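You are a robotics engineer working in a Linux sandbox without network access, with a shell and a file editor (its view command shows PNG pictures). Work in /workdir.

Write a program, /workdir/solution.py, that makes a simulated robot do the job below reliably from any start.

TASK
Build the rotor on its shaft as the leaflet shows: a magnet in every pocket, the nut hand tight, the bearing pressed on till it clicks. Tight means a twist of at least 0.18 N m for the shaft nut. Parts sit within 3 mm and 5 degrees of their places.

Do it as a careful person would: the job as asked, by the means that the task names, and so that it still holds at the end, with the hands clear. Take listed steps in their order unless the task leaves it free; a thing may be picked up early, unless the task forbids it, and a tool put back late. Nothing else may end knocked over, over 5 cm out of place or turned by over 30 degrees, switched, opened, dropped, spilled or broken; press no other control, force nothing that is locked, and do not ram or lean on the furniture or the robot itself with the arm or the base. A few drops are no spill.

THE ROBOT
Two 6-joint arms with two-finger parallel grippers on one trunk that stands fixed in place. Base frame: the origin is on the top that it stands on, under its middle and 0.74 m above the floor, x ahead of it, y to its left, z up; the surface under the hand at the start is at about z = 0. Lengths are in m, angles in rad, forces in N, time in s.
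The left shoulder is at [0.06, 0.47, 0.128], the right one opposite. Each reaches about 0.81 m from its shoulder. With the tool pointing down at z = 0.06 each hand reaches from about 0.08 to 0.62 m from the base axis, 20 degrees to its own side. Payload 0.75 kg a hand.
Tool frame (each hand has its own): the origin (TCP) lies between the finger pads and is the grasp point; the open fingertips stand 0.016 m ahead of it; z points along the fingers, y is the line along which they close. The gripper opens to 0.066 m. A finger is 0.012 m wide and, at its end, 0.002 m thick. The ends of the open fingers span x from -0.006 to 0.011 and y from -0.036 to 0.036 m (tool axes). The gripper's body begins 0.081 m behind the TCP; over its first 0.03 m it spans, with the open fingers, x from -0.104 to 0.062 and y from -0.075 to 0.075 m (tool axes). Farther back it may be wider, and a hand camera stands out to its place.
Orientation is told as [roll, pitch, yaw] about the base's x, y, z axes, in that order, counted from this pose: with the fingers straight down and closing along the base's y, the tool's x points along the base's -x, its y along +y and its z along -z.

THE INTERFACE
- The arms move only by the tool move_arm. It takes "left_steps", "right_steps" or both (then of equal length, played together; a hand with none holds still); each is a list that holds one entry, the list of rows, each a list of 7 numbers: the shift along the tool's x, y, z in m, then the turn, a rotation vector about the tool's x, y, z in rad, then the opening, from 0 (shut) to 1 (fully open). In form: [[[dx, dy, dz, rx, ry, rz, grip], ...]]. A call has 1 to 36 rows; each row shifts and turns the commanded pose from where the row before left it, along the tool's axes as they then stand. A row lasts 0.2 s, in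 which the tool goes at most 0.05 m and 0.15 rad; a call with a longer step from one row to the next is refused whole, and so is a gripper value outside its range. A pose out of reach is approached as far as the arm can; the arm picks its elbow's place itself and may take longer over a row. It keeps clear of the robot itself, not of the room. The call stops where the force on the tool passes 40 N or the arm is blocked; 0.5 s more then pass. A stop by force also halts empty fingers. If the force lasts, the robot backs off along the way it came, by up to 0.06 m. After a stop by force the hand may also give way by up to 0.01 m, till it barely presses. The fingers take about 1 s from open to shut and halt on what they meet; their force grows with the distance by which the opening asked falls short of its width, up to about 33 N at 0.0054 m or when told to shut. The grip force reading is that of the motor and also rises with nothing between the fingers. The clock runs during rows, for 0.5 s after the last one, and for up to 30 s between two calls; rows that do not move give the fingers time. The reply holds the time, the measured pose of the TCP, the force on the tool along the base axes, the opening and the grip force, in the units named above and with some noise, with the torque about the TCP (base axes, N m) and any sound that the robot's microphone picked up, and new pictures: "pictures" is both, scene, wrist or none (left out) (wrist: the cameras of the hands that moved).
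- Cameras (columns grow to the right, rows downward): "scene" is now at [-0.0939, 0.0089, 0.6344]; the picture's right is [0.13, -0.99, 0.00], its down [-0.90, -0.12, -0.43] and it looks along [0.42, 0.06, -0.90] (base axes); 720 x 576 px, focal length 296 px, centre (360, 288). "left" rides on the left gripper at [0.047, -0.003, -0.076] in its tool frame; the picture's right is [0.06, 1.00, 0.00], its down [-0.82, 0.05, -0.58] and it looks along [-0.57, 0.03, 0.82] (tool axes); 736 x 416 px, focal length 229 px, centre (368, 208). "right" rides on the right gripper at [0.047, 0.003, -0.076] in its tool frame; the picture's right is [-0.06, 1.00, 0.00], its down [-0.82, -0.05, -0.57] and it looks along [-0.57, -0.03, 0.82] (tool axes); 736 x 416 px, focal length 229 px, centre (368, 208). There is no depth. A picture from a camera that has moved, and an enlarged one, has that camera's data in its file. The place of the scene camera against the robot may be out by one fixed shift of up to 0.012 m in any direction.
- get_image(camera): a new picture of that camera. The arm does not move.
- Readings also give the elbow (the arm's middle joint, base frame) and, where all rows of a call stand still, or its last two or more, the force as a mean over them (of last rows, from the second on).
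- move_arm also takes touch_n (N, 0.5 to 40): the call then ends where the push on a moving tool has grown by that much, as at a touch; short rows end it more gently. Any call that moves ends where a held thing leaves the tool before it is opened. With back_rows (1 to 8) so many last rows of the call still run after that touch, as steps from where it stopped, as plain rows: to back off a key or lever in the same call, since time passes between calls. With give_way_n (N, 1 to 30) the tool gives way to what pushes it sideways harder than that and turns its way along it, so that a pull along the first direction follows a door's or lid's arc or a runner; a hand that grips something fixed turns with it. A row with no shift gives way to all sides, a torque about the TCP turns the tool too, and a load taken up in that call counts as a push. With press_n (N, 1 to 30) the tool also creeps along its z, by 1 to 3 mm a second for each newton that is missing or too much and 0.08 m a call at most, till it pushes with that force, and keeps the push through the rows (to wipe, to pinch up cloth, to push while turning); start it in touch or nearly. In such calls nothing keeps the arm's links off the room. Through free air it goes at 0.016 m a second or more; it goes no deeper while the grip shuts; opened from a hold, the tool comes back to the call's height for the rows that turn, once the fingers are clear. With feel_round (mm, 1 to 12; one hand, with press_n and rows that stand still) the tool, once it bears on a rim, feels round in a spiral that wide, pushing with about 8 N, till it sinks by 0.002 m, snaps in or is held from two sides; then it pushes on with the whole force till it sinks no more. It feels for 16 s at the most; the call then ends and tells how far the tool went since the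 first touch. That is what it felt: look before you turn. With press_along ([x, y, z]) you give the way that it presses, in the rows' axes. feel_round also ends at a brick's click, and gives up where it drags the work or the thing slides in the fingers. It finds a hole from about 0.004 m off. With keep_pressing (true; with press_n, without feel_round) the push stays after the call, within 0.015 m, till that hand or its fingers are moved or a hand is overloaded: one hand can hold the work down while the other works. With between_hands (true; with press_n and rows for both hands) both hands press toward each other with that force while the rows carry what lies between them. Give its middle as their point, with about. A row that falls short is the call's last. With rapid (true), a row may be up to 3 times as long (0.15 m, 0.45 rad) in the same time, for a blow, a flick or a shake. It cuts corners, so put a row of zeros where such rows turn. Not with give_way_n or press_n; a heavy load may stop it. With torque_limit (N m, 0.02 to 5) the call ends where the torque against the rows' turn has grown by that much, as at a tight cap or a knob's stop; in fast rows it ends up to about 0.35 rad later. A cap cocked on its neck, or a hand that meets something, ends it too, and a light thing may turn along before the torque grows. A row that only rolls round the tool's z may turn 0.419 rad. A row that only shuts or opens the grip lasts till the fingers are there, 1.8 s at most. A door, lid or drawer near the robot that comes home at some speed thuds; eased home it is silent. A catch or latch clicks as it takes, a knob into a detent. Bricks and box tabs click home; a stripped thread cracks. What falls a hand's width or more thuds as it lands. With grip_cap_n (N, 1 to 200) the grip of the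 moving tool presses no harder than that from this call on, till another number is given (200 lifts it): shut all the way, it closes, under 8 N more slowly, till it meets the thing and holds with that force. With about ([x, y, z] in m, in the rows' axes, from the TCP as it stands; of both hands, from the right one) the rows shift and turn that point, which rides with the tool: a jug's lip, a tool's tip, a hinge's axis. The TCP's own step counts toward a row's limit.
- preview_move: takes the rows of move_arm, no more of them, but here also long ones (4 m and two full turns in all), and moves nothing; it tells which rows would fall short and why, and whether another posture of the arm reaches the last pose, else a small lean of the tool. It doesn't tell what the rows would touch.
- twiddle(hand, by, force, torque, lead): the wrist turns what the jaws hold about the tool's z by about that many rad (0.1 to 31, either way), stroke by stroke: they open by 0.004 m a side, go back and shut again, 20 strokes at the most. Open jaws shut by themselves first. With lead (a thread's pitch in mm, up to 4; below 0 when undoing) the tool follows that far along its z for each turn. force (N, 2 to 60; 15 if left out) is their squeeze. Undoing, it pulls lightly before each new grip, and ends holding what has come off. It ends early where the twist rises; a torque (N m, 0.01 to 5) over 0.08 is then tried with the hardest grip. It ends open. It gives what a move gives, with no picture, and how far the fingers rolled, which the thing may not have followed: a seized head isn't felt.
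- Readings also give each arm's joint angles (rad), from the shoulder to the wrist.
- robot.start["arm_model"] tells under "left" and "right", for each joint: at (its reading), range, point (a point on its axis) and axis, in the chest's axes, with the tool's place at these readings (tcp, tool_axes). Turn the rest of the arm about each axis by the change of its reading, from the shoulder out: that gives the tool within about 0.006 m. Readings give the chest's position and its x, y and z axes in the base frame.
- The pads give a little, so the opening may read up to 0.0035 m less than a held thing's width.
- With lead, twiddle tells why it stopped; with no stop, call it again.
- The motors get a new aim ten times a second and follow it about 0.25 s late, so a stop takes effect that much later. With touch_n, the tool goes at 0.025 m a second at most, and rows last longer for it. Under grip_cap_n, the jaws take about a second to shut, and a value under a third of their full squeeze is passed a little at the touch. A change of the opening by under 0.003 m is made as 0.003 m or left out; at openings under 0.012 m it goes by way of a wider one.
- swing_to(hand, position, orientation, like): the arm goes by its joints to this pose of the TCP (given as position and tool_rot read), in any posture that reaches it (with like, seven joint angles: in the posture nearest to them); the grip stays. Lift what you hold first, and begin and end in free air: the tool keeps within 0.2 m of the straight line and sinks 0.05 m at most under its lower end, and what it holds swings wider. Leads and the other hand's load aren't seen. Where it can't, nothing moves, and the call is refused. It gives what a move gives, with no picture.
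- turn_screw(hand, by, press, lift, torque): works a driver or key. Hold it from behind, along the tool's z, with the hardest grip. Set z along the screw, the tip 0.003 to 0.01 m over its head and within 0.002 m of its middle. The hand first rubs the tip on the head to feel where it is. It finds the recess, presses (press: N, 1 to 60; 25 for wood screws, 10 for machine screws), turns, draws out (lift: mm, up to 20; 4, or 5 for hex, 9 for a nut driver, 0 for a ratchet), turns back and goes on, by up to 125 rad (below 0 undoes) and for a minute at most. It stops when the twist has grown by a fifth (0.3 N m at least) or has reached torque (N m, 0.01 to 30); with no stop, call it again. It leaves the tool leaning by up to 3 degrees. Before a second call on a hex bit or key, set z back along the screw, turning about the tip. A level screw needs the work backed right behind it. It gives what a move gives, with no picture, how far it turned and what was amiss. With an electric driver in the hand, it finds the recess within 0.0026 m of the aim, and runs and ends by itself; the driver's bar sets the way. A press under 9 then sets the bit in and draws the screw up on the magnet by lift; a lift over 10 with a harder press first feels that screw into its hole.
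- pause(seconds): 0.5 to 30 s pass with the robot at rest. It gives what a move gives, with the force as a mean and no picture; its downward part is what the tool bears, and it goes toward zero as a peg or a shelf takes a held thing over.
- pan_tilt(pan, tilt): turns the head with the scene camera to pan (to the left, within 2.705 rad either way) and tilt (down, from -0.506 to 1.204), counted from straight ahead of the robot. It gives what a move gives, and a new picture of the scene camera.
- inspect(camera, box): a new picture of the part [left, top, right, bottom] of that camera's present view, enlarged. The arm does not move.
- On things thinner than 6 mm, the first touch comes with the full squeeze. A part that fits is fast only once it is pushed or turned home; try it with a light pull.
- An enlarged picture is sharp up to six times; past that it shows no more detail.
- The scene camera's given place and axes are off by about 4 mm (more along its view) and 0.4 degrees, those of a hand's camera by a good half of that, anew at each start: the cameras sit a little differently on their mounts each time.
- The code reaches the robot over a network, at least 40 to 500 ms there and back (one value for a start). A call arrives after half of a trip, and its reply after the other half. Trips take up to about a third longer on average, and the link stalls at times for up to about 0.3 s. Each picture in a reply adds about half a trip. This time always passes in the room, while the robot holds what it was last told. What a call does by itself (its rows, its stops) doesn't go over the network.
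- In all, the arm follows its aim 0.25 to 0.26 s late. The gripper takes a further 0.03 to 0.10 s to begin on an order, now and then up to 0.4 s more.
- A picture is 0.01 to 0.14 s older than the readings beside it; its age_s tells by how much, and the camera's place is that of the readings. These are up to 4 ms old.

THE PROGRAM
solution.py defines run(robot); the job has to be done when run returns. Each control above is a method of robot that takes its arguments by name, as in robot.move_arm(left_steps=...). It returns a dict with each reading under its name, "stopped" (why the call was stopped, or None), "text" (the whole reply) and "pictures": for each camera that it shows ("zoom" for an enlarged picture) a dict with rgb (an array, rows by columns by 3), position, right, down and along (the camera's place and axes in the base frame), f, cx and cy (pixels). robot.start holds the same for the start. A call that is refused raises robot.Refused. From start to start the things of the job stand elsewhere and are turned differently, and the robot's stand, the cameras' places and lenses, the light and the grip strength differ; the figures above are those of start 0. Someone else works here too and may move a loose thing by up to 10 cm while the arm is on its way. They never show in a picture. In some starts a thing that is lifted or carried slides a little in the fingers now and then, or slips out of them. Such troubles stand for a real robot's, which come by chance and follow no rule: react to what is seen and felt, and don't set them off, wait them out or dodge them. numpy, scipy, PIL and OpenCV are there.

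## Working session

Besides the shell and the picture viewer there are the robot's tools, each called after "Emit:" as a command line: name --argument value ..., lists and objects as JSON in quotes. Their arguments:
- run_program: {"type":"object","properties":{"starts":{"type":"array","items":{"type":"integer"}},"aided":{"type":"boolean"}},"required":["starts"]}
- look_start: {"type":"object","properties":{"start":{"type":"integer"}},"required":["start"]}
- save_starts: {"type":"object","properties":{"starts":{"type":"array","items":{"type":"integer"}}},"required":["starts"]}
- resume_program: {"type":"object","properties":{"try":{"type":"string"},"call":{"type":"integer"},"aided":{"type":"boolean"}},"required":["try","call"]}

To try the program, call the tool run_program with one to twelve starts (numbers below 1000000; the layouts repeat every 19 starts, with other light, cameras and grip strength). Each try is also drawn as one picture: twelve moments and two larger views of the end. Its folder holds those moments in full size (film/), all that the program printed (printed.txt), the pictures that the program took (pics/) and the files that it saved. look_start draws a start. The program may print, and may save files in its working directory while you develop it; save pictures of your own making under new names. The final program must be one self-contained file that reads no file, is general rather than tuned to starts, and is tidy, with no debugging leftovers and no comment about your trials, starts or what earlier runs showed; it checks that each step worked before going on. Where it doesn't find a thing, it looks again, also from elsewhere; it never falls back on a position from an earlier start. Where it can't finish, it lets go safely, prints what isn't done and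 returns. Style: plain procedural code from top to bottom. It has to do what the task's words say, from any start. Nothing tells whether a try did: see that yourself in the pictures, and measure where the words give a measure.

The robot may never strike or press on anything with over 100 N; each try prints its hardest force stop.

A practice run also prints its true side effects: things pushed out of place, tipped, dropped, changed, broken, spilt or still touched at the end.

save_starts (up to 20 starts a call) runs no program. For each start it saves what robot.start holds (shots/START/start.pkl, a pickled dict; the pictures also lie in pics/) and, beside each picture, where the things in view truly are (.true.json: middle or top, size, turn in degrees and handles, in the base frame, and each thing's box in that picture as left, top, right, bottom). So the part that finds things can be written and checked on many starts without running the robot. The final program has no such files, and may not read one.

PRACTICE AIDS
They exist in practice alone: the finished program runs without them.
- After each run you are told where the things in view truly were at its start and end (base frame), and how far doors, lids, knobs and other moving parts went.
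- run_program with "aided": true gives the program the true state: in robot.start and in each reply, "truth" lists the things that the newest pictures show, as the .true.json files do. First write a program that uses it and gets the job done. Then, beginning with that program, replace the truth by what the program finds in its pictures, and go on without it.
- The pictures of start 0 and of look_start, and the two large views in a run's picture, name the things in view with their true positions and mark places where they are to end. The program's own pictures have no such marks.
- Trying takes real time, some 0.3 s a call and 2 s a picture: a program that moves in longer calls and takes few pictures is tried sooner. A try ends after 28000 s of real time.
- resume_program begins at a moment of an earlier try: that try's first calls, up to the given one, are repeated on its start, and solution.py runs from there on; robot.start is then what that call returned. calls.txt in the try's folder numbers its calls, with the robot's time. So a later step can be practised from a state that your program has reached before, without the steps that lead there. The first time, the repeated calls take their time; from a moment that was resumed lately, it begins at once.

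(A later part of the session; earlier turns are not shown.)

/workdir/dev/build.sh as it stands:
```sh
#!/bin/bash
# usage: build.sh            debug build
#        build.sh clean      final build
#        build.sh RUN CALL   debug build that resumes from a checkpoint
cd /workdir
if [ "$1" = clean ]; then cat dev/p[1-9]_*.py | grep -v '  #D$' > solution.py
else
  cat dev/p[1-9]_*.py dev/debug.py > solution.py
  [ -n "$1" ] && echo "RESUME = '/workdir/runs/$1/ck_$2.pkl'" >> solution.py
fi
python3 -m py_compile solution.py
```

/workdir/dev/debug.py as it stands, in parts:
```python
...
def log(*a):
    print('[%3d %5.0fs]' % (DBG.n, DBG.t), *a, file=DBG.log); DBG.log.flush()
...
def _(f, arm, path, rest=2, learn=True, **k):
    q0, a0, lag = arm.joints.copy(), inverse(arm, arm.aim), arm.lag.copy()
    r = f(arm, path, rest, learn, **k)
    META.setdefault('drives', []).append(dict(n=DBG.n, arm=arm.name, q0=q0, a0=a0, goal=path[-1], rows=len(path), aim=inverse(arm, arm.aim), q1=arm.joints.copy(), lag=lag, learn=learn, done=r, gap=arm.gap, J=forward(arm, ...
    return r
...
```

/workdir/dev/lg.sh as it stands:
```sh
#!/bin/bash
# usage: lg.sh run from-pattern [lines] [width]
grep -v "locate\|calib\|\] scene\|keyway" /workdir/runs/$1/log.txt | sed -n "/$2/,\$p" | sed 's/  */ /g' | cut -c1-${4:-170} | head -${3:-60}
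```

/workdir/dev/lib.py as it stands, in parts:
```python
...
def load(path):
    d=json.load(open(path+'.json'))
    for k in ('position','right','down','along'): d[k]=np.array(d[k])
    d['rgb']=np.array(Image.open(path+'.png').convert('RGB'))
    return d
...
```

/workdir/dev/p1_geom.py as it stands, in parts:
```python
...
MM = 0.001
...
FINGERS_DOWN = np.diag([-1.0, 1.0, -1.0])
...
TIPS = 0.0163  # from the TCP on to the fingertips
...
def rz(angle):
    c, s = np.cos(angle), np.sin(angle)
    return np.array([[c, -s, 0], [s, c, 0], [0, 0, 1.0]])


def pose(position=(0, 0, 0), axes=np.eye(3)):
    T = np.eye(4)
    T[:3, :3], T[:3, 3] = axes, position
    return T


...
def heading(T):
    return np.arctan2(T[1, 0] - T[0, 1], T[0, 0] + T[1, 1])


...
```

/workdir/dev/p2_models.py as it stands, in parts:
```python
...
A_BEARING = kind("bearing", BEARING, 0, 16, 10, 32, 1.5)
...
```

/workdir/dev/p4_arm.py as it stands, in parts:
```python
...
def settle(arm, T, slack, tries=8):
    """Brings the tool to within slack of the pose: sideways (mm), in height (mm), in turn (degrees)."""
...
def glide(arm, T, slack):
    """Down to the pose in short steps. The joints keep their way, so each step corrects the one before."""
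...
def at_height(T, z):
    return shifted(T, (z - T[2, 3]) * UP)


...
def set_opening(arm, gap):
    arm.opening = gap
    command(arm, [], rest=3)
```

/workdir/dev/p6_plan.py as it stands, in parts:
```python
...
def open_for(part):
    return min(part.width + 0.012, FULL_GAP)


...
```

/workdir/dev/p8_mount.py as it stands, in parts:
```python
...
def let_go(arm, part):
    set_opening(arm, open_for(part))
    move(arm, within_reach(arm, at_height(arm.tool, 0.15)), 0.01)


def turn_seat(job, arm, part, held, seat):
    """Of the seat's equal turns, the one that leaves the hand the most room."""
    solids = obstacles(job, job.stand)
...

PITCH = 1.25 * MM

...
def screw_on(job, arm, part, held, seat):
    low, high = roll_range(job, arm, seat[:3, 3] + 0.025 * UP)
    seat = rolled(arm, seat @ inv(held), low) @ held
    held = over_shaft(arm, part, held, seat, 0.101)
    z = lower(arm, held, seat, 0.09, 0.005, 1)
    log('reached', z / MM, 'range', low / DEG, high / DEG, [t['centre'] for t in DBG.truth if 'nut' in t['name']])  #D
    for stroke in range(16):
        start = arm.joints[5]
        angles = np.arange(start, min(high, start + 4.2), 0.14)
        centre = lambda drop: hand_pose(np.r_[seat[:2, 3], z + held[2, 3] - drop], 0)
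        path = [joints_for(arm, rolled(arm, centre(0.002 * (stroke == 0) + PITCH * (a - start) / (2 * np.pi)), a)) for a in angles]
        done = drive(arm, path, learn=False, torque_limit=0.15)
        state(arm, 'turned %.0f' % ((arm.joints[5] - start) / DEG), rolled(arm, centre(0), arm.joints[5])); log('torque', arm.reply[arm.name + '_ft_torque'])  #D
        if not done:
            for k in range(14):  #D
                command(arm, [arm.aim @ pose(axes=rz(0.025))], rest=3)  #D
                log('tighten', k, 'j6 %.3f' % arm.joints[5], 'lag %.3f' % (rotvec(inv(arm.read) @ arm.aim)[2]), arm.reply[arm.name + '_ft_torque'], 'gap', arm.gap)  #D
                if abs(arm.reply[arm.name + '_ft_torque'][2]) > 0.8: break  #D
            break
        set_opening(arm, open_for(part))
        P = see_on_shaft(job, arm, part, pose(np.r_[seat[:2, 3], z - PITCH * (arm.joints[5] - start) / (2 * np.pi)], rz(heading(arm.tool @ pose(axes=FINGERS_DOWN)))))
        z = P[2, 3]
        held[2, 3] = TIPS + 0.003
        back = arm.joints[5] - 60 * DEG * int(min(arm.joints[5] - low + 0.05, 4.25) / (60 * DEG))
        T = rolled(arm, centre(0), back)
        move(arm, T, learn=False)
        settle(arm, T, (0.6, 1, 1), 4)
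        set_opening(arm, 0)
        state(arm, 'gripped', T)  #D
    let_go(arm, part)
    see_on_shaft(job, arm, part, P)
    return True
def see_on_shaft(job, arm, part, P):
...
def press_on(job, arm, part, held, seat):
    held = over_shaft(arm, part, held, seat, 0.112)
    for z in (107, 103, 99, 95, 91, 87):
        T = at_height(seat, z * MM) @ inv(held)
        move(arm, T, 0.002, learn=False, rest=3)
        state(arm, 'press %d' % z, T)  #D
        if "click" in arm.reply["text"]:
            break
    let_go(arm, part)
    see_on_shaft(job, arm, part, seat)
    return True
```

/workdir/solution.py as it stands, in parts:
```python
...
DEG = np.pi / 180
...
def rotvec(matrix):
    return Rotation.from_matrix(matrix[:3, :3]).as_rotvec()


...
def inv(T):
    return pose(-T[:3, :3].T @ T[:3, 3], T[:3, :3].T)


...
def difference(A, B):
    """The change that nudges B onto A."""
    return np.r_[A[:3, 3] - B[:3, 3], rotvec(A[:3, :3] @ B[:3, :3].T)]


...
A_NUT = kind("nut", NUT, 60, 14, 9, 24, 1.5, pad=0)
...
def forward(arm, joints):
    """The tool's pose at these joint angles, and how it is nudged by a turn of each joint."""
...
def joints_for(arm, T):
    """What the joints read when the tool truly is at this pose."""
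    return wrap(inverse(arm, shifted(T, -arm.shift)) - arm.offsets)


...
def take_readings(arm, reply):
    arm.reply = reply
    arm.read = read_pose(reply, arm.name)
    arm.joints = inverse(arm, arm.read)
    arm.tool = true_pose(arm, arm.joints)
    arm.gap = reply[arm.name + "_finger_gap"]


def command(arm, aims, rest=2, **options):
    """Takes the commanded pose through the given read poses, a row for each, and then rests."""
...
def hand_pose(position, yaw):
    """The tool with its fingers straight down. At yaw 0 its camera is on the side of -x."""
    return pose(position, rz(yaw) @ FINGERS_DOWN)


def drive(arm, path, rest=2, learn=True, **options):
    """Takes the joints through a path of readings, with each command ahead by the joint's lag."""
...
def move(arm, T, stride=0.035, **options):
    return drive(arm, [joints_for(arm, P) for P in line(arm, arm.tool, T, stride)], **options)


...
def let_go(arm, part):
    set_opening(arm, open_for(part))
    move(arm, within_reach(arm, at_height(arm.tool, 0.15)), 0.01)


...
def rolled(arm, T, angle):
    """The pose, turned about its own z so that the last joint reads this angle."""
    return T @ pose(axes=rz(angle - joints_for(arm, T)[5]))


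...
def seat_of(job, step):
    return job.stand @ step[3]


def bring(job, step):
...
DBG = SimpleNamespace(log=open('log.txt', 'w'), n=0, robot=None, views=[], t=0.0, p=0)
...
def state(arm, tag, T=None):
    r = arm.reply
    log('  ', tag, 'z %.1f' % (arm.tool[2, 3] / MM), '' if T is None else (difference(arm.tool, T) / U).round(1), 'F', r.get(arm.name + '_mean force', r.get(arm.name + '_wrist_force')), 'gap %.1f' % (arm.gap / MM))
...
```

View /workdir/start0/pics/000_scene.png

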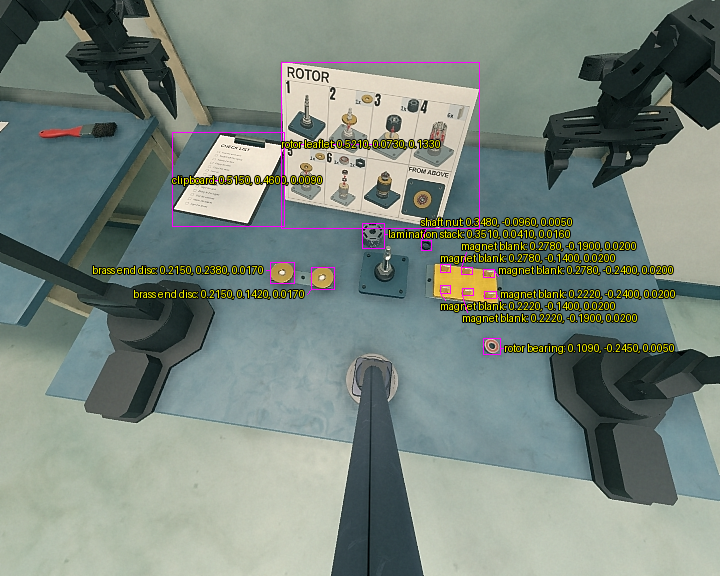

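```bash
cd /workdir; python3 - <<'E'
s=open('dev/p8_mount.py').read()
a=s.index("        set_opening(arm, open_for(part))\n        P = see_on_shaft")
b=s.index("        back = arm.joints[5]")
s=s[:a]+'''        set_opening(arm, open_for(part))
        z = max(seat[2, 3], z - PITCH * (arm.joints[5] - start) / (2 * np.pi))
        P = see_on_shaft(job, arm, part, pose(np.r_[seat[:2, 3], z], rz(heading(arm.tool @ pose(axes=FINGERS_DOWN)))))
        log('z est', z / MM)  #D
        held[2, 3] = TIPS + 0.0025
'''+s[b:]
s=s.replace("for stroke in range(16):","for stroke in range(20):")
open('dev/p8_mount.py','w').write(s)
E
dev/build.sh 015_start8 456; cat runs/015_start8/calls.txt | sed -n 455,460p
```

```text
455 907.7 s move_arm
456 910.4 s move_arm
457 911.8 s move_arm
458 916.0 s move_arm
459 919.3 s move_arm
460 921.8 s move_arm
```

Emit:
resume_program --try "015_start8" --call 456 --aided true

```text
start 8: the program ran to its end; ended at 1226 s after 129 calls; force stops 0; side effects: none; picture: runs/017_start8/film.png
truly, at the start (base frame, m): lamination stack middle [0.316, 0.062, 0.016], turned 76.0 degrees; brass end disc middle [0.165, 0.092, 0.017], turned -120.0 degrees; brass end disc middle [0.165, 0.188, 0.017], turned -40.0 degrees; magnet blank middle [0.172, -0.19, 0.02], turned -90.0 degrees; magnet blank middle [0.172, -0.24, 0.02], turned -90.0 degrees; magnet blank middle [0.172, -0.29, 0.02], turned -90.0 degrees; magnet blank middle [0.228, -0.19, 0.02], turned -90.0 degrees; magnet blank middle [0.228, -0.24, 0.02], turned -90.0 degrees; magnet blank middle [0.228, -0.29, 0.02], turned -90.0 degrees; shaft nut middle [0.282, -0.114, 0.005], turned -85.0 degrees; rotor bearing middle [0.28, -0.017, 0.005], turned 103.0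 degrees; rotor leaflet middle [0.477, -0.124, 0.133], turned -88.0 degrees; clipboard middle [0.465, 0.41, 0.009], turned -95.0 degrees
truly, at the end (base frame, m): lamination stack middle [0.2, -0.05, 0.066], turned -92.0 degrees; brass end disc middle [0.2, -0.05, 0.085], turned -93.0 degrees; brass end disc middle [0.2, -0.05, 0.047], turned -92.0 degrees; shaft nut middle [0.2, -0.05, 0.096], turned 29.0 degrees; rotor bearing middle [0.2, -0.05, 0.106], turned -108.0 degrees; rotor leaflet middle [0.477, -0.124, 0.133], turned -88.0 degrees
```

```bash
cd /workdir; dev/lg.sh 017_start8 "reached" 130 200 | grep -v glide
```

```text
[487 978s] reached 95.95048709541223 range -165.0 165.0 [[0.2, -0.05, 0.101]]
[488 986s] turned 232 z 113.0 [-0.4 -1.1 -1. -0.1 0.2 -0.1] F [0.34, 1.66, 1.46] gap 23.1
[488 986s] torque [0.17, -0.05, 0.01]
[490 987s] on shaft nut 0.62 0.64 [200.2 -51.6 94.8 6.7 0.1] [(0.101, -53.0)]
[490 987s] z est 95.1431425836811
[496 1003s] gripped z 113.3 [-0.5 -0.9 -0.6 -0. -0.2 0.1] F [0.88, 2.52, 0.39] gap 23.1
[497 1012s] turned 233 z 112.3 [-0.7 -0.9 -1.6 -0.4 0.1 0.1] F [-0.52, -1.11, 5.17] gap 23.1
[497 1012s] torque [-0.07, 0.08, 0.03]
[499 1013s] on shaft nut 0.46 0.46 [199.7 -50.6 97.5 -46.1 0.1] [(0.1, 74.0)]
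[499 1013s] z est 94.33510491098208
[503 1028s] gripped z 113.0 [-0.5 -1.1 -0.1 -0.2 0.2 0.1] F [1.59, 3.18, 0.16] gap 23.1
[504 1035s] turned 233 z 112.1 [-0.7 -0.9 -1. -0.1 0.1 -0. ] F [0.92, 1.03, 0.0] gap 23.1
[504 1035s] torque [0.02, -0.03, 0.03]
[506 1037s] on shaft nut 0.33 0.32 [200.1 -50.7 94.9 -38.6 0. ] [(0.099, -158.0)]
[506 1037s] z est 93.52704055716366
[512 1054s] gripped z 113.6 [-0.6 -0.9 1.3 -0.1 -0.1 0.1] F [0.74, 2.4, 0.21] gap 23.1
[513 1063s] turned 233 z 112.5 [-0.4 -1. 0.2 -0.1 0.3 -0.2] F [-0.1, -1.9, 10.51] gap 23.1
[513 1063s] torque [-0.13, 0.02, 0.03]
[515 1065s] on shaft nut 0.43 0.44 [199.8 -50.8 94.7 -31.4 0.1] [(0.098, -31.0)]
[515 1065s] z est 92.71778083175506
[518 1078s] gripped z 110.6 [ 0.1 -0.6 -0.9 0.2 -0.1 0.2] F [0.62, 3.67, -0.02] gap 23.1
[519 1087s] turned 233 z 109.4 [-1.2 -0.9 -2.1 -0. 0.2 -0.1] F [0.59, 1.18, 5.89] gap 23.1
[519 1087s] torque [-0.05, -0.01, 0.05]
[521 1089s] on shaft nut 0.30 0.42 [200.1 -50.7 91. -16.2 0. ] [(0.097, 96.0)]
[521 1089s] z est 91.90945664205118
[526 1105s] gripped z 110.2 [-0.1 -0.9 -0.5 0.3 0. 0.1] F [1.1, 3.11, 0.42] gap 23.1
[527 1109s] >> move_arm ['stopped in row 9 (right hand): the torque grew by the amount asked; the commanded pose is now the measured one']
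[527 1109s] turned 47 z 110.1 [-0.2 -1.2 -0.6 -0.1 0. 0. ] F [-0.4, 1.3, 2.8] gap 23.1
[527 1109s] torque [-0.08, 0.04, 0.0]
[528 1111s] tighten 0 j6 -1.635 lag 0.012 [0.05, 0.0, 0.03] gap 0.0231
[529 1112s] tighten 1 j6 -1.608 lag 0.010 [0.08, 0.01, 0.03] gap 0.0231
[530 1114s] tighten 2 j6 -1.590 lag 0.017 [0.02, 0.05, 0.04] gap 0.0231
[531 1116s] tighten 3 j6 -1.559 lag 0.011 [0.02, 0.02, 0.04] gap 0.0231
[532 1118s] tighten 4 j6 -1.538 lag 0.015 [0.02, 0.03, -0.01] gap 0.0231
[533 1120s] tighten 5 j6 -1.507 lag 0.010 [-0.01, 0.04, 0.05] gap 0.0231
[534 1122s] tighten 6 j6 -1.487 lag 0.014 [0.02, 0.05, 0.02] gap 0.0231
[535 1123s] tighten 7 j6 -1.463 lag 0.015 [-0.05, 0.1, 0.04] gap 0.0231
[536 1125s] tighten 8 j6 -1.434 lag 0.011 [-0.05, 0.08, 0.05] gap 0.0231
[537 1127s] tighten 9 j6 -1.413 lag 0.015 [-0.03, 0.01, 0.02] gap 0.0231
[538 1129s] tighten 10 j6 -1.382 lag 0.010 [0.0, 0.06, 0.03] gap 0.0231
[539 1131s] tighten 11 j6 -1.363 lag 0.015 [0.09, -0.1, 0.03] gap 0.0231
[540 1132s] tighten 12 j6 -1.330 lag 0.007 [0.06, -0.06, 0.04] gap 0.0231
[541 1134s] tighten 13 j6 -1.309 lag 0.011 [0.08, -0.01, 0.04] gap 0.0231
[544 1138s] on shaft nut 0.33 0.50 [200.2 -50.7 87.6 -20.7 0. ] [(0.096, 29.0)]
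[544 1138s] ===== bearing checkpoint 544
[549 1153s] lying bearing 0.91 [280.5 -16.9 -4. 0. 0. ]
[556 1164s] lying bearing 0.92 [280.1 -17. -2.8 -0. 0.1]
[563 1176s] settled z 16.3 [-2.8 -1.1 1.3 0.3 0.1 -0.6] F [-3.82, 4.94, 2.73] gap 44.0
[564 1178s] shut z 16.2 [-0.6 -1. 1.2 0.1 -0.1 -0.1] F [-2.52, 3.18, 2.94] gap 30.8
[565 1178s] held bearing 0.90 0.97 [-1.2 0.3 -0. -0. -0.3 -0. ] in hand [ 1.91 0.26 18.96] at [281.2 -18. -2.8 0. 0.4]
[570 1192s] held bearing 0.94 1.00 [-0.1 0. -0.1 -0. -0.5 -0. ] in hand [ 1.82 0.28 18.87] at [200.1 -52.6 136.4 149.8 0.2]
[576 1204s] over z 131.0 [-0.2 -0. 0.1 -0.1 -0.1 -0.1] F [0.85, -4.48, 1.01] gap 30.8
[577 1206s] press 107 z 130.0 [-0.3 -0.1 4.1 -0.1 -0.1 -0.1] F [-0.4, -1.81, 0.76] gap 30.8
[578 1208s] press 103 z 125.7 [-0.6 -0.4 3.8 -0.2 -0.1 0. ] F [0.02, -2.17, 3.37] gap 30.8
[579 1211s] press 99 z 125.6 [-0.7 -0.3 7.8 -0.4 -0.1 0.1] F [-0.88, -0.31, 6.16] gap 30.8
[580 1214s] press 95 z 125.2 [-0.1 0.2 11.4 -0.7 -0.2 0.1] F [-1.01, 2.15, 8.59] gap 30.8
[581 1217s] press 91 z 123.8 [-0.4 0. 14. -1.2 -0.3 -0.1] F [-1.82, 3.86, 13.17] gap 30.8
[582 1220s] press 87 z 119.2 [-1.1 0.2 13.3 -1. -0.5 0. ] F [-1.69, 3.26, 7.1] gap 30.8
[585 1225s] on shaft bearing 0.91 0.99 [198.9 -50.2 98. 150. 0.2] [(0.106, -108.0)]
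```

```bash
cd /workdir; python3 - <<'E'
s=open('dev/p8_mount.py').read()
s=s.replace("PITCH = 1.25 * MM","PITCH = 1.5 * MM")
s=s.replace("    for stroke in range(20):\n","    z = 0.097\n    for stroke in range(20):\n")
s=s.replace("angles = np.arange(start, min(high, start + 4.2), 0.14)","angles = np.arange(start, min(high, start + 4.2), 0.14 if z > 0.090 else 0.06)")
s=s.replace("torque_limit=0.15","torque_limit=0.2")
s=s.replace("""            for k in range(14):  #D""","""            for k in range(30):  #D""")
s=s.replace("""> 0.8: break  #D
            break
""","""> 0.9 or k > 7 and abs(arm.reply[arm.name + '_ft_torque'][2]) < 0.1: break  #D
            if abs(arm.reply[arm.name + '_ft_torque'][2]) > 0.1: break
""")
s=s.replace("for z in (107, 103, 99, 95, 91, 87):","for z in (107, 103, 99, 95, 91, 87, 83, 79, 75, 71):")
open('dev/p8_mount.py','w').write(s)
E
dev/build.sh 015_start8 456
```

```text
(no output)
```

Emit:
resume_program --try "015_start8" --call 456 --aided true

```text
start 8: the program ran to its end; ended at 1274 s after 132 calls; force stops 0; side effects: none; picture: runs/018_start8/film.png
truly, at the start (base frame, m): lamination stack middle [0.316, 0.062, 0.016], turned 76.0 degrees; brass end disc middle [0.165, 0.092, 0.017], turned -120.0 degrees; brass end disc middle [0.165, 0.188, 0.017], turned -40.0 degrees; magnet blank middle [0.172, -0.19, 0.02], turned -90.0 degrees; magnet blank middle [0.172, -0.24, 0.02], turned -90.0 degrees; magnet blank middle [0.172, -0.29, 0.02], turned -90.0 degrees; magnet blank middle [0.228, -0.19, 0.02], turned -90.0 degrees; magnet blank middle [0.228, -0.24, 0.02], turned -90.0 degrees; magnet blank middle [0.228, -0.29, 0.02], turned -90.0 degrees; shaft nut middle [0.282, -0.114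, 0.005], turned -85.0 degrees; rotor bearing middle [0.28, -0.017, 0.005], turned 103.0 degrees; rotor leaflet middle [0.477, -0.124, 0.133], turned -88.0 degrees; clipboard middle [0.465, 0.41, 0.009], turned -95.0 degrees
truly, at the end (base frame, m): lamination stack middle [0.2, -0.05, 0.066], turned -92.0 degrees; brass end disc middle [0.2, -0.05, 0.085], turned -94.0 degrees; brass end disc middle [0.2, -0.05, 0.047], turned -92.0 degrees; shaft nut middle [0.2, -0.05, 0.092], turned 138.0 degrees; rotor bearing middle [0.28, -0.017, 0.005], turned 103.0 degrees; clipboard middle [0.465, 0.41, 0.009], turned -95.0 degrees; rotor leaflet middle [0.477, -0.124, 0.133], turned -88.0 degrees
```

```bash
cd /workdir; dev/lg.sh 018_start8 "reached" 190 170 | grep -v "glide\|z est\|gripped\|\] torque"
```

```text
[491 984s] reached 95.85150942975274 range -165.0 165.0 [[0.2, -0.05, 0.101]]
[492 992s] turned 232 z 111.7 [-0.6 -0.8 -2.5 -0.5 0.2 0. ] F [-0.82, -3.27, 10.26] gap 23.1
[494 994s] on shaft nut 0.76 0.78 [200.1 -51.6 95. 7.1 0.1] [(0.101, -53.0)]
[499 1014s] turned 233 z 114.9 [-0.1 -0.6 0.1 -0.1 0. -0. ] F [0.35, -0.15, 0.14] gap 23.1
[501 1016s] on shaft nut 0.65 0.83 [199.3 -51.4 94.2 -45.1 0.1] [(0.1, 75.0)]
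[508 1041s] turned 233 z 113.2 [-0.1 -0.8 -0.7 -0.1 0. 0. ] F [0.59, 1.11, -0.3] gap 23.1
[510 1043s] on shaft nut 0.77 0.78 [199.8 -51.7 93. -37.5 0.1] [(0.099, -157.0)]
[515 1066s] turned 232 z 111.7 [-0.2 -0.8 -1.2 -0. -0.1 0.1] F [0.59, 2.29, -4.91] gap 23.1
[517 1068s] on shaft nut 0.76 0.81 [199.9 -51.8 91.9 -30.2 0.1] [(0.098, -30.0)]
[524 1094s] turned 233 z 111.3 [-0.6 -0.5 -0.6 -0.1 -0.2 0.2] F [1.46, 3.04, 4.17] gap 23.1
[526 1096s] on shaft nut 0.68 0.86 [199.4 -51.6 91.2 -22.8 0.1] [(0.097, 97.0)]
[533 1123s] turned 233 z 110.5 [ 0.1 -1. -0.4 -0.3 0.1 -0.1] F [0.8, -1.01, 1.94] gap 23.1
[535 1125s] on shaft nut 0.69 0.88 [199.4 -51.4 90.2 -15.8 0.1] [(0.096, -136.0)]
[542 1151s] turned 233 z 108.9 [-0.6 -0.7 -1.1 -0.1 0.2 -0.1] F [1.59, 5.48, 0.14] gap 23.1
[544 1153s] on shaft nut 0.70 0.88 [199.8 -51.5 88.9 -8.2 0.1] [(0.095, -8.0)]
[551 1178s] turned 232 z 107.7 [-0.5 -0.8 -1.3 -0. 0.3 -0.2] F [1.89, 3.8, -0.05] gap 23.1
[553 1180s] on shaft nut 0.65 0.73 [199.9 -51.6 88. -1.6 0.1] [(0.094, 118.0)]
[559 1211s] turned 237 z 107.4 [-0.4 -1. -0.6 0. 0.1 -0.1] F [2.11, 4.95, -5.8] gap 23.1
[561 1213s] on shaft nut 0.73 0.79 [199.9 -51.7 87.1 0.9 0.1] [(0.093, -119.0)]
[569 1244s] >> move_arm ['stopped in row 13 (right hand): the torque grew by the amount asked; the commanded pose is now the measured one']
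[569 1244s] turned 156 z 108.3 [ -2. -15.8 1.2 -3.5 0.9 -0.2] F [-2.1, -9.3, 4.7] gap 2.6
[570 1246s] tighten 0 j6 -0.177 lag 0.021 [0.02, 0.15, 0.06] gap 0.002
[571 1247s] tighten 1 j6 -0.157 lag 0.027 [0.1, 0.03, 0.17] gap 0.002
[572 1249s] tighten 2 j6 -0.120 lag 0.016 [0.19, -0.04, 0.01] gap 0.0009
[573 1251s] tighten 3 j6 -0.099 lag 0.021 [0.19, -0.08, 0.05] gap 0.0007
[574 1253s] tighten 4 j6 -0.073 lag 0.020 [0.22, -0.1, 0.09] gap 0.0005
[575 1255s] tighten 5 j6 -0.055 lag 0.026 [0.19, -0.08, 0.07] gap 0.0003
[576 1257s] tighten 6 j6 -0.027 lag 0.024 [0.22, -0.1, 0.07] gap 0.0002
[577 1259s] >> move_arm ['stopped in row 4 (right hand): the held thing left the tool; the commanded pose is now the measured one']
[577 1259s] SLIPPED nut [array([270.8, 436.4, 225.9, -47.3, 178.2]), array([194.9, -67.9, 108.9, 67.8, 176.1])]
```

```bash
cd /workdir; dev/lg.sh 018_start8 "\[561" 8 170; sed -n 558,572p runs/018_start8/calls.txt; ls runs/018_start8; python3 - <<'E'
import pickle,numpy as np
np.set_printoptions(precision=3,suppress=True,linewidth=200)
M=pickle.load(open('runs/018_start8/meta.pkl','rb'))
for d in M['drives'][-6:]: print(d['n'],d['rows'],d['q0'],d['q1'],d['aim'],d['gap'])
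E
python3 dev/show.py 018_start8 494 526 561 -c 3 -s 0.8 -k 1
```

```text
[561 1213s] on shaft nut 0.73 0.79 [199.9 -51.7 87.1 0.9 0.1] [(0.093, -119.0)]
[561 1213s] z est 88.25294889079224
[567 1230s] gripped z 110.3 [-0.5 -1.3 3.3 0. 0.2 -0. ] F [0.68, 0.6, -0.55] gap 23.1
[569 1244s] >> move_arm ['stopped in row 13 (right hand): the torque grew by the amount asked; the commanded pose is now the measured one']
[569 1244s] turned 156 z 108.3 [ -2. -15.8 1.2 -3.5 0.9 -0.2] F [-2.1, -9.3, 4.7] gap 2.6
[569 1244s] torque [0.05, 0.25, 0.0]
[570 1246s] tighten 0 j6 -0.177 lag 0.021 [0.02, 0.15, 0.06] gap 0.002
[571 1247s] tighten 1 j6 -0.157 lag 0.027 [0.1, 0.03, 0.17] gap 0.002
558 1202.8 s move_arm
559 1211.0 s move_arm
560 1212.8 s move_arm
561 1213.3 s inspect
562 1222.0 s move_arm
563 1223.7 s move_arm
564 1225.3 s move_arm
565 1227.0 s move_arm
566 1228.5 s move_arm
567 1230.5 s move_arm
568 1240.1 s move_arm
569 1243.7 s move_arm
570 1245.6 s move_arm
571 1247.4 s move_arm
572 1249.3 s move_arm
calls.txt
ck_456.pkl
film
film.png
log.txt
meta.pkl
pics
printed.txt
scene_588.jpg
solution.py
564 1 [ 1.218  0.327  1.526  0.072  1.311 -2.894] [ 1.217  0.33   1.526  0.068  1.312 -2.889] [ 1.209  0.362  1.517  0.074  1.281 -2.897] 0.036
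565 1 [ 1.217  0.33   1.526  0.068  1.312 -2.889] [ 1.217  0.328  1.541  0.067  1.304 -2.888] [ 1.212  0.341  1.538  0.077  1.275 -2.892] 0.036
566 1 [ 1.217  0.328  1.541  0.067  1.304 -2.888] [ 1.218  0.328  1.521  0.072  1.317 -2.897] [ 1.212  0.339  1.515  0.076  1.284 -2.903] 0.036
569 70 [ 1.216  0.325  1.524  0.069  1.315 -2.895] [ 1.212  0.322  1.538  0.061  1.368 -0.18 ] [ 1.212  0.322  1.538  0.061  1.368 -0.18 ] 0.0026
579 4 [1.215 0.317 1.543 0.067 1.373 0.006] [1.208 0.276 1.394 0.08  1.552 0.005] [1.21  0.264 1.376 0.076 1.564 0.005] 0.0
580 11 [1.208 0.276 1.394 0.08  1.552 0.005] [ 0.096 -0.483  2.071  0.091  1.557  0.166] [ 0.107 -0.486  2.049  0.073  1.572  0.18 ] 0.0
```

View /workdir/tmp/m.png

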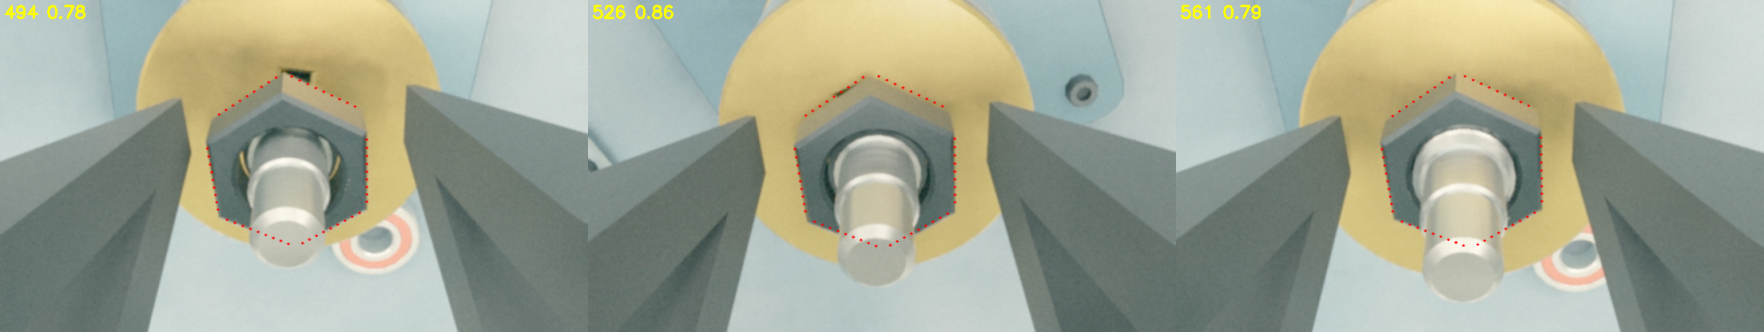

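```bash
cd /workdir; cat > dev/exp.sh <<'E'
#!/bin/bash
# usage: exp.sh CKRUN CK RUN CALL file   (experiment from any call; aim from the drives of RUN)
cd /workdir
dev/build.sh $1 $2
cat >> solution.py <<F
def sync(job):
    M = pickle.load(open('/workdir/runs/$3/meta.pkl', 'rb')); DBG.n = $4
    for arm in job.arms:
        ds = [d for d in M['drives'] if d['arm'] == arm.name and d['n'] <= $4]
        if ds: arm.aim = forward(arm, ds[-1]['aim'])[0]; arm.lag = ds[-1]['lag']
        take_readings(arm, job.robot.start)
        arm.opening = arm.gap
F
cat $5 >> solution.py
python3 -m py_compile solution.py
E
chmod +x dev/exp.sh
cat > tmp/e1.py <<'E'
def build(job):
    sync(job); arm = job.arms[1]; arm.opening = 0.036
    seat = seat_of(job, job.steps[0])
    centre = hand_pose(np.r_[seat[:2, 3], 0.0877 + TIPS + 0.0015], 0)
    T = rolled(arm, centre, arm.joints[5])
    for k in range(3):
        state(arm, 'now', T)
        if arm.tool[2, 3] < T[2, 3] + 0.001: break
        move(arm, T)
    set_opening(arm, 0); state(arm, 'shut', T)
    j0 = arm.joints[5]
    drive(arm, [joints_for(arm, rolled(arm, centre, j0 + a)) for a in np.arange(0, 85, 5) * DEG], learn=False)
    for k in range(40):
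        command(arm, [arm.aim @ pose(axes=rz(0.025))], rest=3)
        r = arm.reply
        log('tighten', k, 'j6 %.1f' % ((arm.joints[5] - j0) / DEG), 'lag %.3f' % (rotvec(inv(arm.read) @ arm.aim)[2]), r['right_ft_torque'], r['right_wrist_force'], 'gap', arm.gap, r['right_gripper_force'], (difference(arm.tool, T) / U)[:3].round(1))
        if abs(r['right_ft_torque'][2]) > 0.9 or arm.gap < 0.02 or arm.gap > 0.026: break
    print(r['text'])
    let_go(arm, A_NUT)
    job.steps.pop(0)
    bring(job, job.steps[0])
E
dev/exp.sh 018_start8 456 018_start8 566 tmp/e1.py
```

```text
(no output)
```

Emit:
resume_program --try "018_start8" --call 566 --aided true

```text
start 8: the program ran to its end; ended at 1417 s after 94 calls; force stops 1, the hardest at 40 N; side effects: none; picture: runs/019_start8/film.png
truly, at the start (base frame, m): lamination stack middle [0.316, 0.062, 0.016], turned 76.0 degrees; brass end disc middle [0.165, 0.092, 0.017], turned -120.0 degrees; brass end disc middle [0.165, 0.188, 0.017], turned -40.0 degrees; magnet blank middle [0.172, -0.19, 0.02], turned -90.0 degrees; magnet blank middle [0.172, -0.24, 0.02], turned -90.0 degrees; magnet blank middle [0.172, -0.29, 0.02], turned -90.0 degrees; magnet blank middle [0.228, -0.19, 0.02], turned -90.0 degrees; magnet blank middle [0.228, -0.24, 0.02], turned -90.0 degrees; magnet blank middle [0.228, -0.29, 0.02], turned -90.0 degrees; shaft nut middle [0.282, -0.114, 0.005], turned -85.0 degrees; rotor bearing middle [0.28, -0.017, 0.005], turned 103.0 degrees; rotor leaflet middle [0.477, -0.124, 0.133], turned -88.0 degrees; clipboard middle [0.465, 0.41, 0.009], turned -95.0 degrees
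truly, at the end (base frame, m): lamination stack middle [0.2, -0.05, 0.066], turned -94.0 degrees; brass end disc middle [0.2, -0.05, 0.085], turned -96.0 degrees; brass end disc middle [0.2, -0.05, 0.047], turned -93.0 degrees; shaft nut middle [0.2, -0.05, 0.092], turned 137.0 degrees; rotor bearing middle [0.2, -0.05, 0.105], turned -110.0 degrees; rotor leaflet middle [0.477, -0.124, 0.133], turned -88.0 degrees
time_s: 1314.1
left_position: [0.2709, 0.4369, 0.2286]
left_tool_rot: [-0.036, -0.044, 0.049]
left_wrist_force: [0.1, -0.5, -1.0]
left_mean force: [-0.11, 0.13, 0.22]
left_ft_torque: [-0.01, 0.0, 0.0]
left_finger_gap: 0.066
left_gripper_force: 0.1
left_joint angles: [0.129, -0.517, 0.0, 2.054, 0.03, 1.555, 0.176]
left_elbow: [-0.0351, 0.4818, 0.4179]
right_position: [0.201, -0.0619, 0.1071]
right_tool_rot: [0.08, 0.014, 1.728]
right_wrist_force: [-0.2, -8.9, 10.7]
right_mean force: [-0.67, -8.24, 9.99]
right_ft_torque: [-0.17, 0.21, 0.33]
right_finger_gap: 0.0224
right_gripper_force: 32.9
right_joint angles: [1.21, 0.333, 0.0, 1.527, 0.065, 1.333, -0.536]
right_elbow: [0.1149, -0.326, 0.3918]
right joints allow a turn about the tool's z of: [3.491, -2.443]
chest position: [0.0001, -0.0001, 0.128]
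chest axes: [[1.0, 0.0, 0.0001], [0.0, 1.0, 0.0], [-0.0001, 0.0, 1.0]]
head pan, tilt: [0.0, 1.15]
```

```bash
cd /workdir; dev/lg.sh 019_start8 "now" 190 170 | grep -v "glide"; cut -c1-300 runs/019_start8/printed.txt | head -30
```

```text
[566 0s] now z 108.6 [-1.6 -0.9 3.1 0.1 0.3 -0. ] F [-0.09, -0.26, -1.3] gap 36.0
[567 1230s] now z 106.7 [-0.3 0.5 1.2 0.2 -0.1 0. ] F [-0.11, -0.7, 0.44] gap 36.0
[568 1231s] now z 106.6 [-0.6 -0.7 1.1 -0.1 0.2 -0.2] F [0.51, 1.18, -0.39] gap 36.0
[570 1235s] shut z 106.6 [ 0. 0.1 1.1 0.2 -0.1 -0.1] F [0.26, 0.79, -0.02] gap 23.1
[572 1242s] tighten 0 j6 81.1 lag 0.017 [0.12, -0.05, 0.1] [0.7, 1.5, -0.1] gap 0.0231 32.9 [ 0.9 -0.9 1. ]
[573 1244s] tighten 1 j6 82.4 lag 0.019 [0.15, -0.06, 0.15] [1.5, 0.3, 0.8] gap 0.0231 33.3 [ 0.9 -0.9 1. ]
[574 1246s] tighten 2 j6 83.6 lag 0.023 [0.09, -0.01, 0.15] [0.9, -0.3, 4.2] gap 0.0231 32.8 [ 0.9 -0.9 1. ]
[575 1247s] tighten 3 j6 85.0 lag 0.024 [0.07, -0.03, 0.2] [1.9, -0.4, 3.2] gap 0.0231 32.6 [ 0.9 -0.9 1. ]
[576 1249s] tighten 4 j6 86.4 lag 0.024 [0.08, -0.01, 0.25] [0.6, -0.5, 3.1] gap 0.0231 32.5 [ 0.9 -0.9 1. ]
[577 1251s] tighten 5 j6 87.6 lag 0.029 [-0.01, 0.01, 0.27] [1.0, 2.3, 4.4] gap 0.0231 32.8 [ 0.9 -0.9 1. ]
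[578 1253s] tighten 6 j6 88.5 lag 0.038 [0.12, -0.07, 0.27] [1.6, 1.6, 3.8] gap 0.0231 32.5 [ 0.9 -0.9 1. ]
[579 1255s] tighten 7 j6 90.1 lag 0.035 [0.04, -0.03, 0.27] [0.7, 0.6, 4.6] gap 0.0231 33.1 [ 0.8 -0.9 0.9]
[580 1257s] tighten 8 j6 91.6 lag 0.035 [0.2, -0.13, 0.27] [0.8, 0.4, 1.9] gap 0.0231 33.5 [ 0.8 -0.9 0.9]
[581 1259s] tighten 9 j6 92.4 lag 0.045 [0.12, -0.14, 0.31] [1.2, 2.7, 1.6] gap 0.0231 33.2 [ 0.8 -0.8 0.9]
[582 1260s] tighten 10 j6 94.1 lag 0.042 [0.06, 0.02, 0.31] [2.5, 3.6, 2.0] gap 0.0231 33.1 [ 0.7 -0.8 0.9]
[583 1262s] tighten 11 j6 95.1 lag 0.047 [0.17, -0.16, 0.34] [2.2, 2.2, 1.4] gap 0.0231 33.3 [ 0.7 -0.8 0.8]
[584 1264s] tighten 12 j6 96.3 lag 0.052 [0.02, 0.04, 0.39] [2.0, 2.0, 1.7] gap 0.0233 32.9 [ 0.7 -0.8 0.9]
[585 1266s] tighten 13 j6 97.9 lag 0.050 [0.03, 0.03, 0.43] [0.9, 3.7, 4.9] gap 0.0233 33.0 [ 0.6 -0.8 0.8]
[586 1268s] tighten 14 j6 99.0 lag 0.056 [0.07, -0.14, 0.44] [2.1, 2.1, 3.0] gap 0.0233 32.6 [ 0.6 -0.8 0.8]
[587 1270s] tighten 15 j6 100.3 lag 0.059 [0.04, -0.03, 0.43] [1.8, 3.1, 4.2] gap 0.0235 32.4 [ 0.6 -0.8 0.8]
[588 1272s] tighten 16 j6 101.4 lag 0.066 [0.14, -0.14, 0.5] [1.9, 0.3, 1.3] gap 0.0235 33.5 [ 0.7 -0.8 0.8]
[589 1273s] tighten 17 j6 103.0 lag 0.061 [0.14, -0.1, 0.45] [2.4, -0.3, 1.7] gap 0.0233 33.0 [ 0.8 -1. 0.8]
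[590 1275s] tighten 18 j6 104.7 lag 0.057 [-0.01, 0.0, 0.44] [2.5, 3.3, 4.7] gap 0.0235 33.1 [ 0.9 -1.1 0.8]
[591 1277s] tighten 19 j6 105.5 lag 0.066 [0.2, -0.18, 0.47] [1.8, 2.0, 3.8] gap 0.0235 33.3 [ 1. -1.2 0.8]
[592 1279s] tighten 20 j6 107.4 lag 0.060 [0.02, 0.05, 0.48] [1.9, 0.4, 5.3] gap 0.0236 32.8 [ 1.1 -1.4 0.7]
[593 1281s] tighten 21 j6 108.9 lag 0.059 [0.07, -0.06, 0.51] [1.4, 0.1, 4.7] gap 0.0238 33.1 [ 1. -1.5 0.8]
[594 1283s] tighten 22 j6 110.0 lag 0.064 [0.2, -0.11, 0.45] [2.2, 1.1, 1.3] gap 0.024 33.5 [ 1. -1.6 0.8]
[595 1285s] tighten 23 j6 112.2 lag 0.051 [0.13, -0.22, 0.36] [1.2, -0.4, 0.7] gap 0.0241 32.8 [ 1.3 -1.9 0.8]
[596 1287s] tighten 24 j6 113.6 lag 0.050 [-0.01, -0.05, 0.4] [2.0, -0.6, 4.6] gap 0.0243 32.3 [ 1.6 -2.2 0.9]
[597 1288s] tighten 25 j6 115.3 lag 0.044 [-0.05, 0.08, 0.38] [1.5, 0.5, 6.3] gap 0.0245 32.3 [ 1.7 -2.5 0.9]
[598 1290s] tighten 26 j6 116.5 lag 0.047 [0.04, 0.06, 0.37] [0.8, -3.9, 7.0] gap 0.0245 33.1 [ 1.9 -2.7 0.8]
[599 1292s] tighten 27 j6 118.1 lag 0.043 [-0.02, -0.02, 0.31] [1.7, -0.4, 8.0] gap 0.0245 32.8 [ 2. -3. 0.6]
[600 1294s] tighten 28 j6 119.8 lag 0.040 [-0.05, 0.07, 0.32] [1.2, -3.5, 7.4] gap 0.0245 33.5 [ 2.1 -3.3 0.7]
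[601 1296s] tighten 29 j6 121.4 lag 0.036 [0.0, 0.07, 0.34] [0.4, -2.7, 6.7] gap 0.0247 32.8 [ 2.2 -3.3 0.6]
[602 1298s] tighten 30 j6 122.8 lag 0.038 [-0.04, 0.08, 0.34] [0.7, -2.8, 6.1] gap 0.0247 32.8 [ 2.2 -3.6 0.6]
[603 1299s] tighten 31 j6 125.3 lag 0.019 [-0.05, -0.04, 0.18] [-0.5, -7.0, 6.9] gap 0.0245 32.8 [ 2.1 -4.1 0.5]
[604 1301s] tighten 32 j6 125.6 lag 0.039 [-0.08, 0.01, 0.33] [0.7, -5.6, 7.7] gap 0.0243 33.4 [ 2.1 -4.2 0.6]
[605 1303s] tighten 33 j6 126.3 lag 0.052 [-0.06, 0.0, 0.44] [-0.2, -5.2, 8.4] gap 0.0243 32.9 [ 2. -4.3 0.6]
[606 1305s] tighten 34 j6 127.3 lag 0.059 [0.08, -0.03, 0.51] [0.8, -5.3, 2.0] gap 0.0241 33.2 [ 2. -4.5 0.5]
[607 1307s] tighten 35 j6 128.2 lag 0.068 [-0.11, 0.13, 0.56] [-0.3, -7.4, 7.0] gap 0.0241 33.1 [ 1.9 -4.5 0.6]
[608 1309s] tighten 36 j6 132.0 lag 0.026 [-0.07, 0.07, 0.2] [-0.7, -9.4, 7.1] gap 0.0231 33.2 [ 1.6 -5.5 0.5]
[609 1310s] tighten 37 j6 133.6 lag 0.024 [-0.02, -0.1, 0.16] [-1.4, -9.7, 4.7] gap 0.0228 33.5 [ 1.5 -5.9 0.5]
[610 1312s] tighten 38 j6 134.5 lag 0.031 [-0.15, 0.07, 0.27] [-0.4, -7.1, 8.6] gap 0.0224 33.1 [ 1.5 -6.4 0.5]
[611 1314s] tighten 39 j6 135.2 lag 0.044 [-0.17, 0.21, 0.33] [-0.2, -8.9, 10.7] gap 0.0224 32.9 [ 1.5 -6.5 0.5]
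[613 1318s] ===== bearing checkpoint 613
[618 1331s] lying bearing 0.92 [280.3 -17.2 -4.3 0. 0. ]
[624 1340s] lying bearing 0.93 [280.2 -17.2 -3. -0. 0.1]
[631 1352s] settled z 16.3 [-1. 0.5 1.4 0.1 0.1 -0.3] F [1.03, -1.51, 3.65] gap 44.0
[632 1354s] shut z 16.3 [-1.3 0.7 1.5 0.2 -0.1 -0.2] F [-0.14, 0.82, 3.56] gap 30.8
[633 1354s] held bearing 0.89 0.95 [-0.2 0.3 -0.3 -0.1 -0.4 -0.1] in hand [ 1.98 0.26 18.94] at [280.5 -16.4 -2.7 0.1 0.5]
[638 1368s] held bearing 0.94 1.00 [-0.1 0. -0.1 -0.1 -0.5 -0. ] in hand [ 1.89 0.27 18.87] at [198.2 -51.3 138.9 150. 0.6]
[647 1384s] over z 131.1 [-0.5 -0.1 0.2 -0.1 -0. -0.1] F [-0.28, -1.73, -0.32] gap 30.8
[648 1386s] press 107 z 125.5 [-0.3 0.4 -0.4 -0. 0.1 -0.1] F [0.27, -2.3, -0.01] gap 30.8
[649 1388s] press 103 z 123.4 [-1. 0.4 1.5 0.1 0.1 0. ] F [-0.17, -2.67, 0.41] gap 30.8
[650 1390s] press 99 z 121.2 [-1.1 0.5 3.3 0. 0.2 0.1] F [-1.12, 0.06, 2.51] gap 30.8
[651 1393s] press 95 z 116.1 [-1.1 0.6 2.2 -0.3 -0. -0. ] F [-0.69, -0.4, 9.21] gap 30.8
[652 1395s] press 91 z 116.0 [-1.2 0.6 6.2 -0.5 0.1 -0. ] F [-2.13, 4.14, 7.25] gap 30.8
[653 1398s] press 87 z 115.9 [-1.2 0.6 10. -0.6 -0.1 -0. ] F [-2.36, 6.84, 14.21] gap 30.8
[654 1401s] press 83 z 115.6 [-1.2 0.6 13.8 -1. -0.2 -0.1] F [-2.7, 5.74, 15.71] gap 30.8
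[655 1405s] press 79 z 115.3 [-0.8 0.4 17.5 -1.3 -0.3 0. ] F [-2.85, 7.85, 16.34] gap 30.8
[656 1409s] press 75 z 111.1 [ 0.3 -0.8 17.3 -1.3 -0.3 0.1] F [-2.26, 7.71, 16.49] gap 30.8
[657 1412s] press 71 z 109.8 [ 0.7 -1.2 20. -1.8 -0.4 0. ] F [-2.3, 7.2, 17.35] gap 30.8
[658 1414s] >> move_arm ['stopped in row 1 (left hand): the force on the tool passed its limit at 40 N (the readings are from after the stop); the commanded pose is now t
[660 1416s] on shaft bearing 0.91 0.99 [198.6 -50.3 97.2 150.1 0.4] [(0.105, -110.0)]
time_s: 1314.1
left_position: [0.2709, 0.4369, 0.2286]
left_tool_rot: [-0.036, -0.044, 0.049]
left_wrist_force: [0.1, -0.5, -1.0]
left_mean force: [-0.11, 0.13, 0.22]
left_ft_torque: [-0.01, 0.0, 0.0]
left_finger_gap: 0.066
left_gripper_force: 0.1
left_joint angles: [0.129, -0.517, 0.0, 2.054, 0.03, 1.555, 0.176]
left_elbow: [-0.0351, 0.4818, 0.4179]
right_position: [0.201, -0.0619, 0.1071]
right_tool_rot: [0.08, 0.014, 1.728]
right_wrist_force: [-0.2, -8.9, 10.7]
right_mean force: [-0.67, -8.24, 9.99]
right_ft_torque: [-0.17, 0.21, 0.33]
right_finger_gap: 0.0224
right_gripper_force: 32.9
right_joint angles: [1.21, 0.333, 0.0, 1.527, 0.065, 1.333, -0.536]
right_elbow: [0.1149, -0.326, 0.3918]
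right joints allow a turn about the tool's z of: [3.491, -2.443]
chest position: [0.0001, -0.0001, 0.128]
chest axes: [[1.0, 0.0, 0.0001], [0.0, 1.0, 0.0], [-0.0001, 0.0, 1.0]]
head pan, tilt: [0.0, 1.15]
```

```bash
cd /workdir; grep "stand \[" runs/015_start8/log.txt | tail -1; sed -i "s/gap=arm.gap, J=forward(arm, arm.joints)\[1\]))/gap=arm.gap, J=forward(arm, arm.joints)[1], w=np.r_[arm.reply.get(arm.name + '_mean force', arm.reply[arm.name + '_wrist_force']), arm.reply[arm.name + '_ft_torque']]))/" dev/debug.py
cat > tmp/e1.py <<'E'
def build(job):
    sync(job); arm = job.arms[0]; arm.opening = 0
    seat = seat_of(job, job.steps[0])
    drive(arm, [arm.joints], learn=False); state(arm, 'relaxed')
    set_opening(arm, 0.044); state(arm, 'open')
    P = see_on_shaft(job, arm, A_BEARING, seat)
    T = pose(seat[:3, 3], arm.tool[:3, :3]) @ pose((-0.0035, 0, 0))
    top = 0.110 + TIPS
    move(arm, at_height(T, top + 0.016), 0.005); settle(arm, at_height(T, top + 0.016), (1, 2, 1), 4)
    set_opening(arm, 0.0145)
    glide(arm, at_height(T, top + 0.003), 0.6); state(arm, 'over', T)
    for k in range(0, 15):
        move(arm, at_height(T, top - 0.004 * k), 0.002, learn=False, rest=3); state(arm, 'press %d' % (4 * k), at_height(T, top))
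        if 'click' in arm.reply['text'] or arm.reply['stopped']: break
    for k in range(2):
        move(arm, at_height(T, top + 0.02), 0.004); state(arm, 'up')
    set_opening(arm, 0.044)
    P = see_on_shaft(job, arm, A_BEARING, seat)
E
dev/exp.sh 019_start8 613 019_start8 651 tmp/e1.py; sed -n 648,653p runs/019_start8/calls.txt
```

```text
[ 30    65s] stand [ 200.  -51.    0. -180.    0.]
648 1386.1 s move_arm
649 1388.1 s move_arm
650 1390.3 s move_arm
651 1392.8 s move_arm
652 1395.2 s move_arm
653 1398.0 s move_arm
```

Emit:
resume_program --try "019_start8" --call 651 --aided true

```text
start 8: the program ran to its end; ended at 1473 s after 28 calls; force stops 1, the hardest at 44 N; side effects: none; picture: runs/020_start8/film.png
truly, at the start (base frame, m): lamination stack middle [0.316, 0.062, 0.016], turned 76.0 degrees; brass end disc middle [0.165, 0.092, 0.017], turned -120.0 degrees; brass end disc middle [0.165, 0.188, 0.017], turned -40.0 degrees; magnet blank middle [0.172, -0.19, 0.02], turned -90.0 degrees; magnet blank middle [0.172, -0.24, 0.02], turned -90.0 degrees; magnet blank middle [0.172, -0.29, 0.02], turned -90.0 degrees; magnet blank middle [0.228, -0.19, 0.02], turned -90.0 degrees; magnet blank middle [0.228, -0.24, 0.02], turned -90.0 degrees; magnet blank middle [0.228, -0.29, 0.02], turned -90.0 degrees; shaft nut middle [0.282, -0.114, 0.005], turned -85.0 degrees; rotor bearing middle [0.28, -0.017, 0.005], turned 103.0 degrees; rotor leaflet middle [0.477, -0.124, 0.133], turned -88.0 degrees; clipboard middle [0.465, 0.41, 0.009], turned -95.0 degrees
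truly, at the end (base frame, m): lamination stack middle [0.2, -0.05, 0.066], turned -94.0 degrees; brass end disc middle [0.2, -0.05, 0.085], turned -96.0 degrees; brass end disc middle [0.2, -0.05, 0.047], turned -93.0 degrees; rotor bearing middle [0.2, -0.05, 0.104], turned -111.0 degrees; rotor leaflet middle [0.477, -0.124, 0.133], turned -88.0 degrees
```

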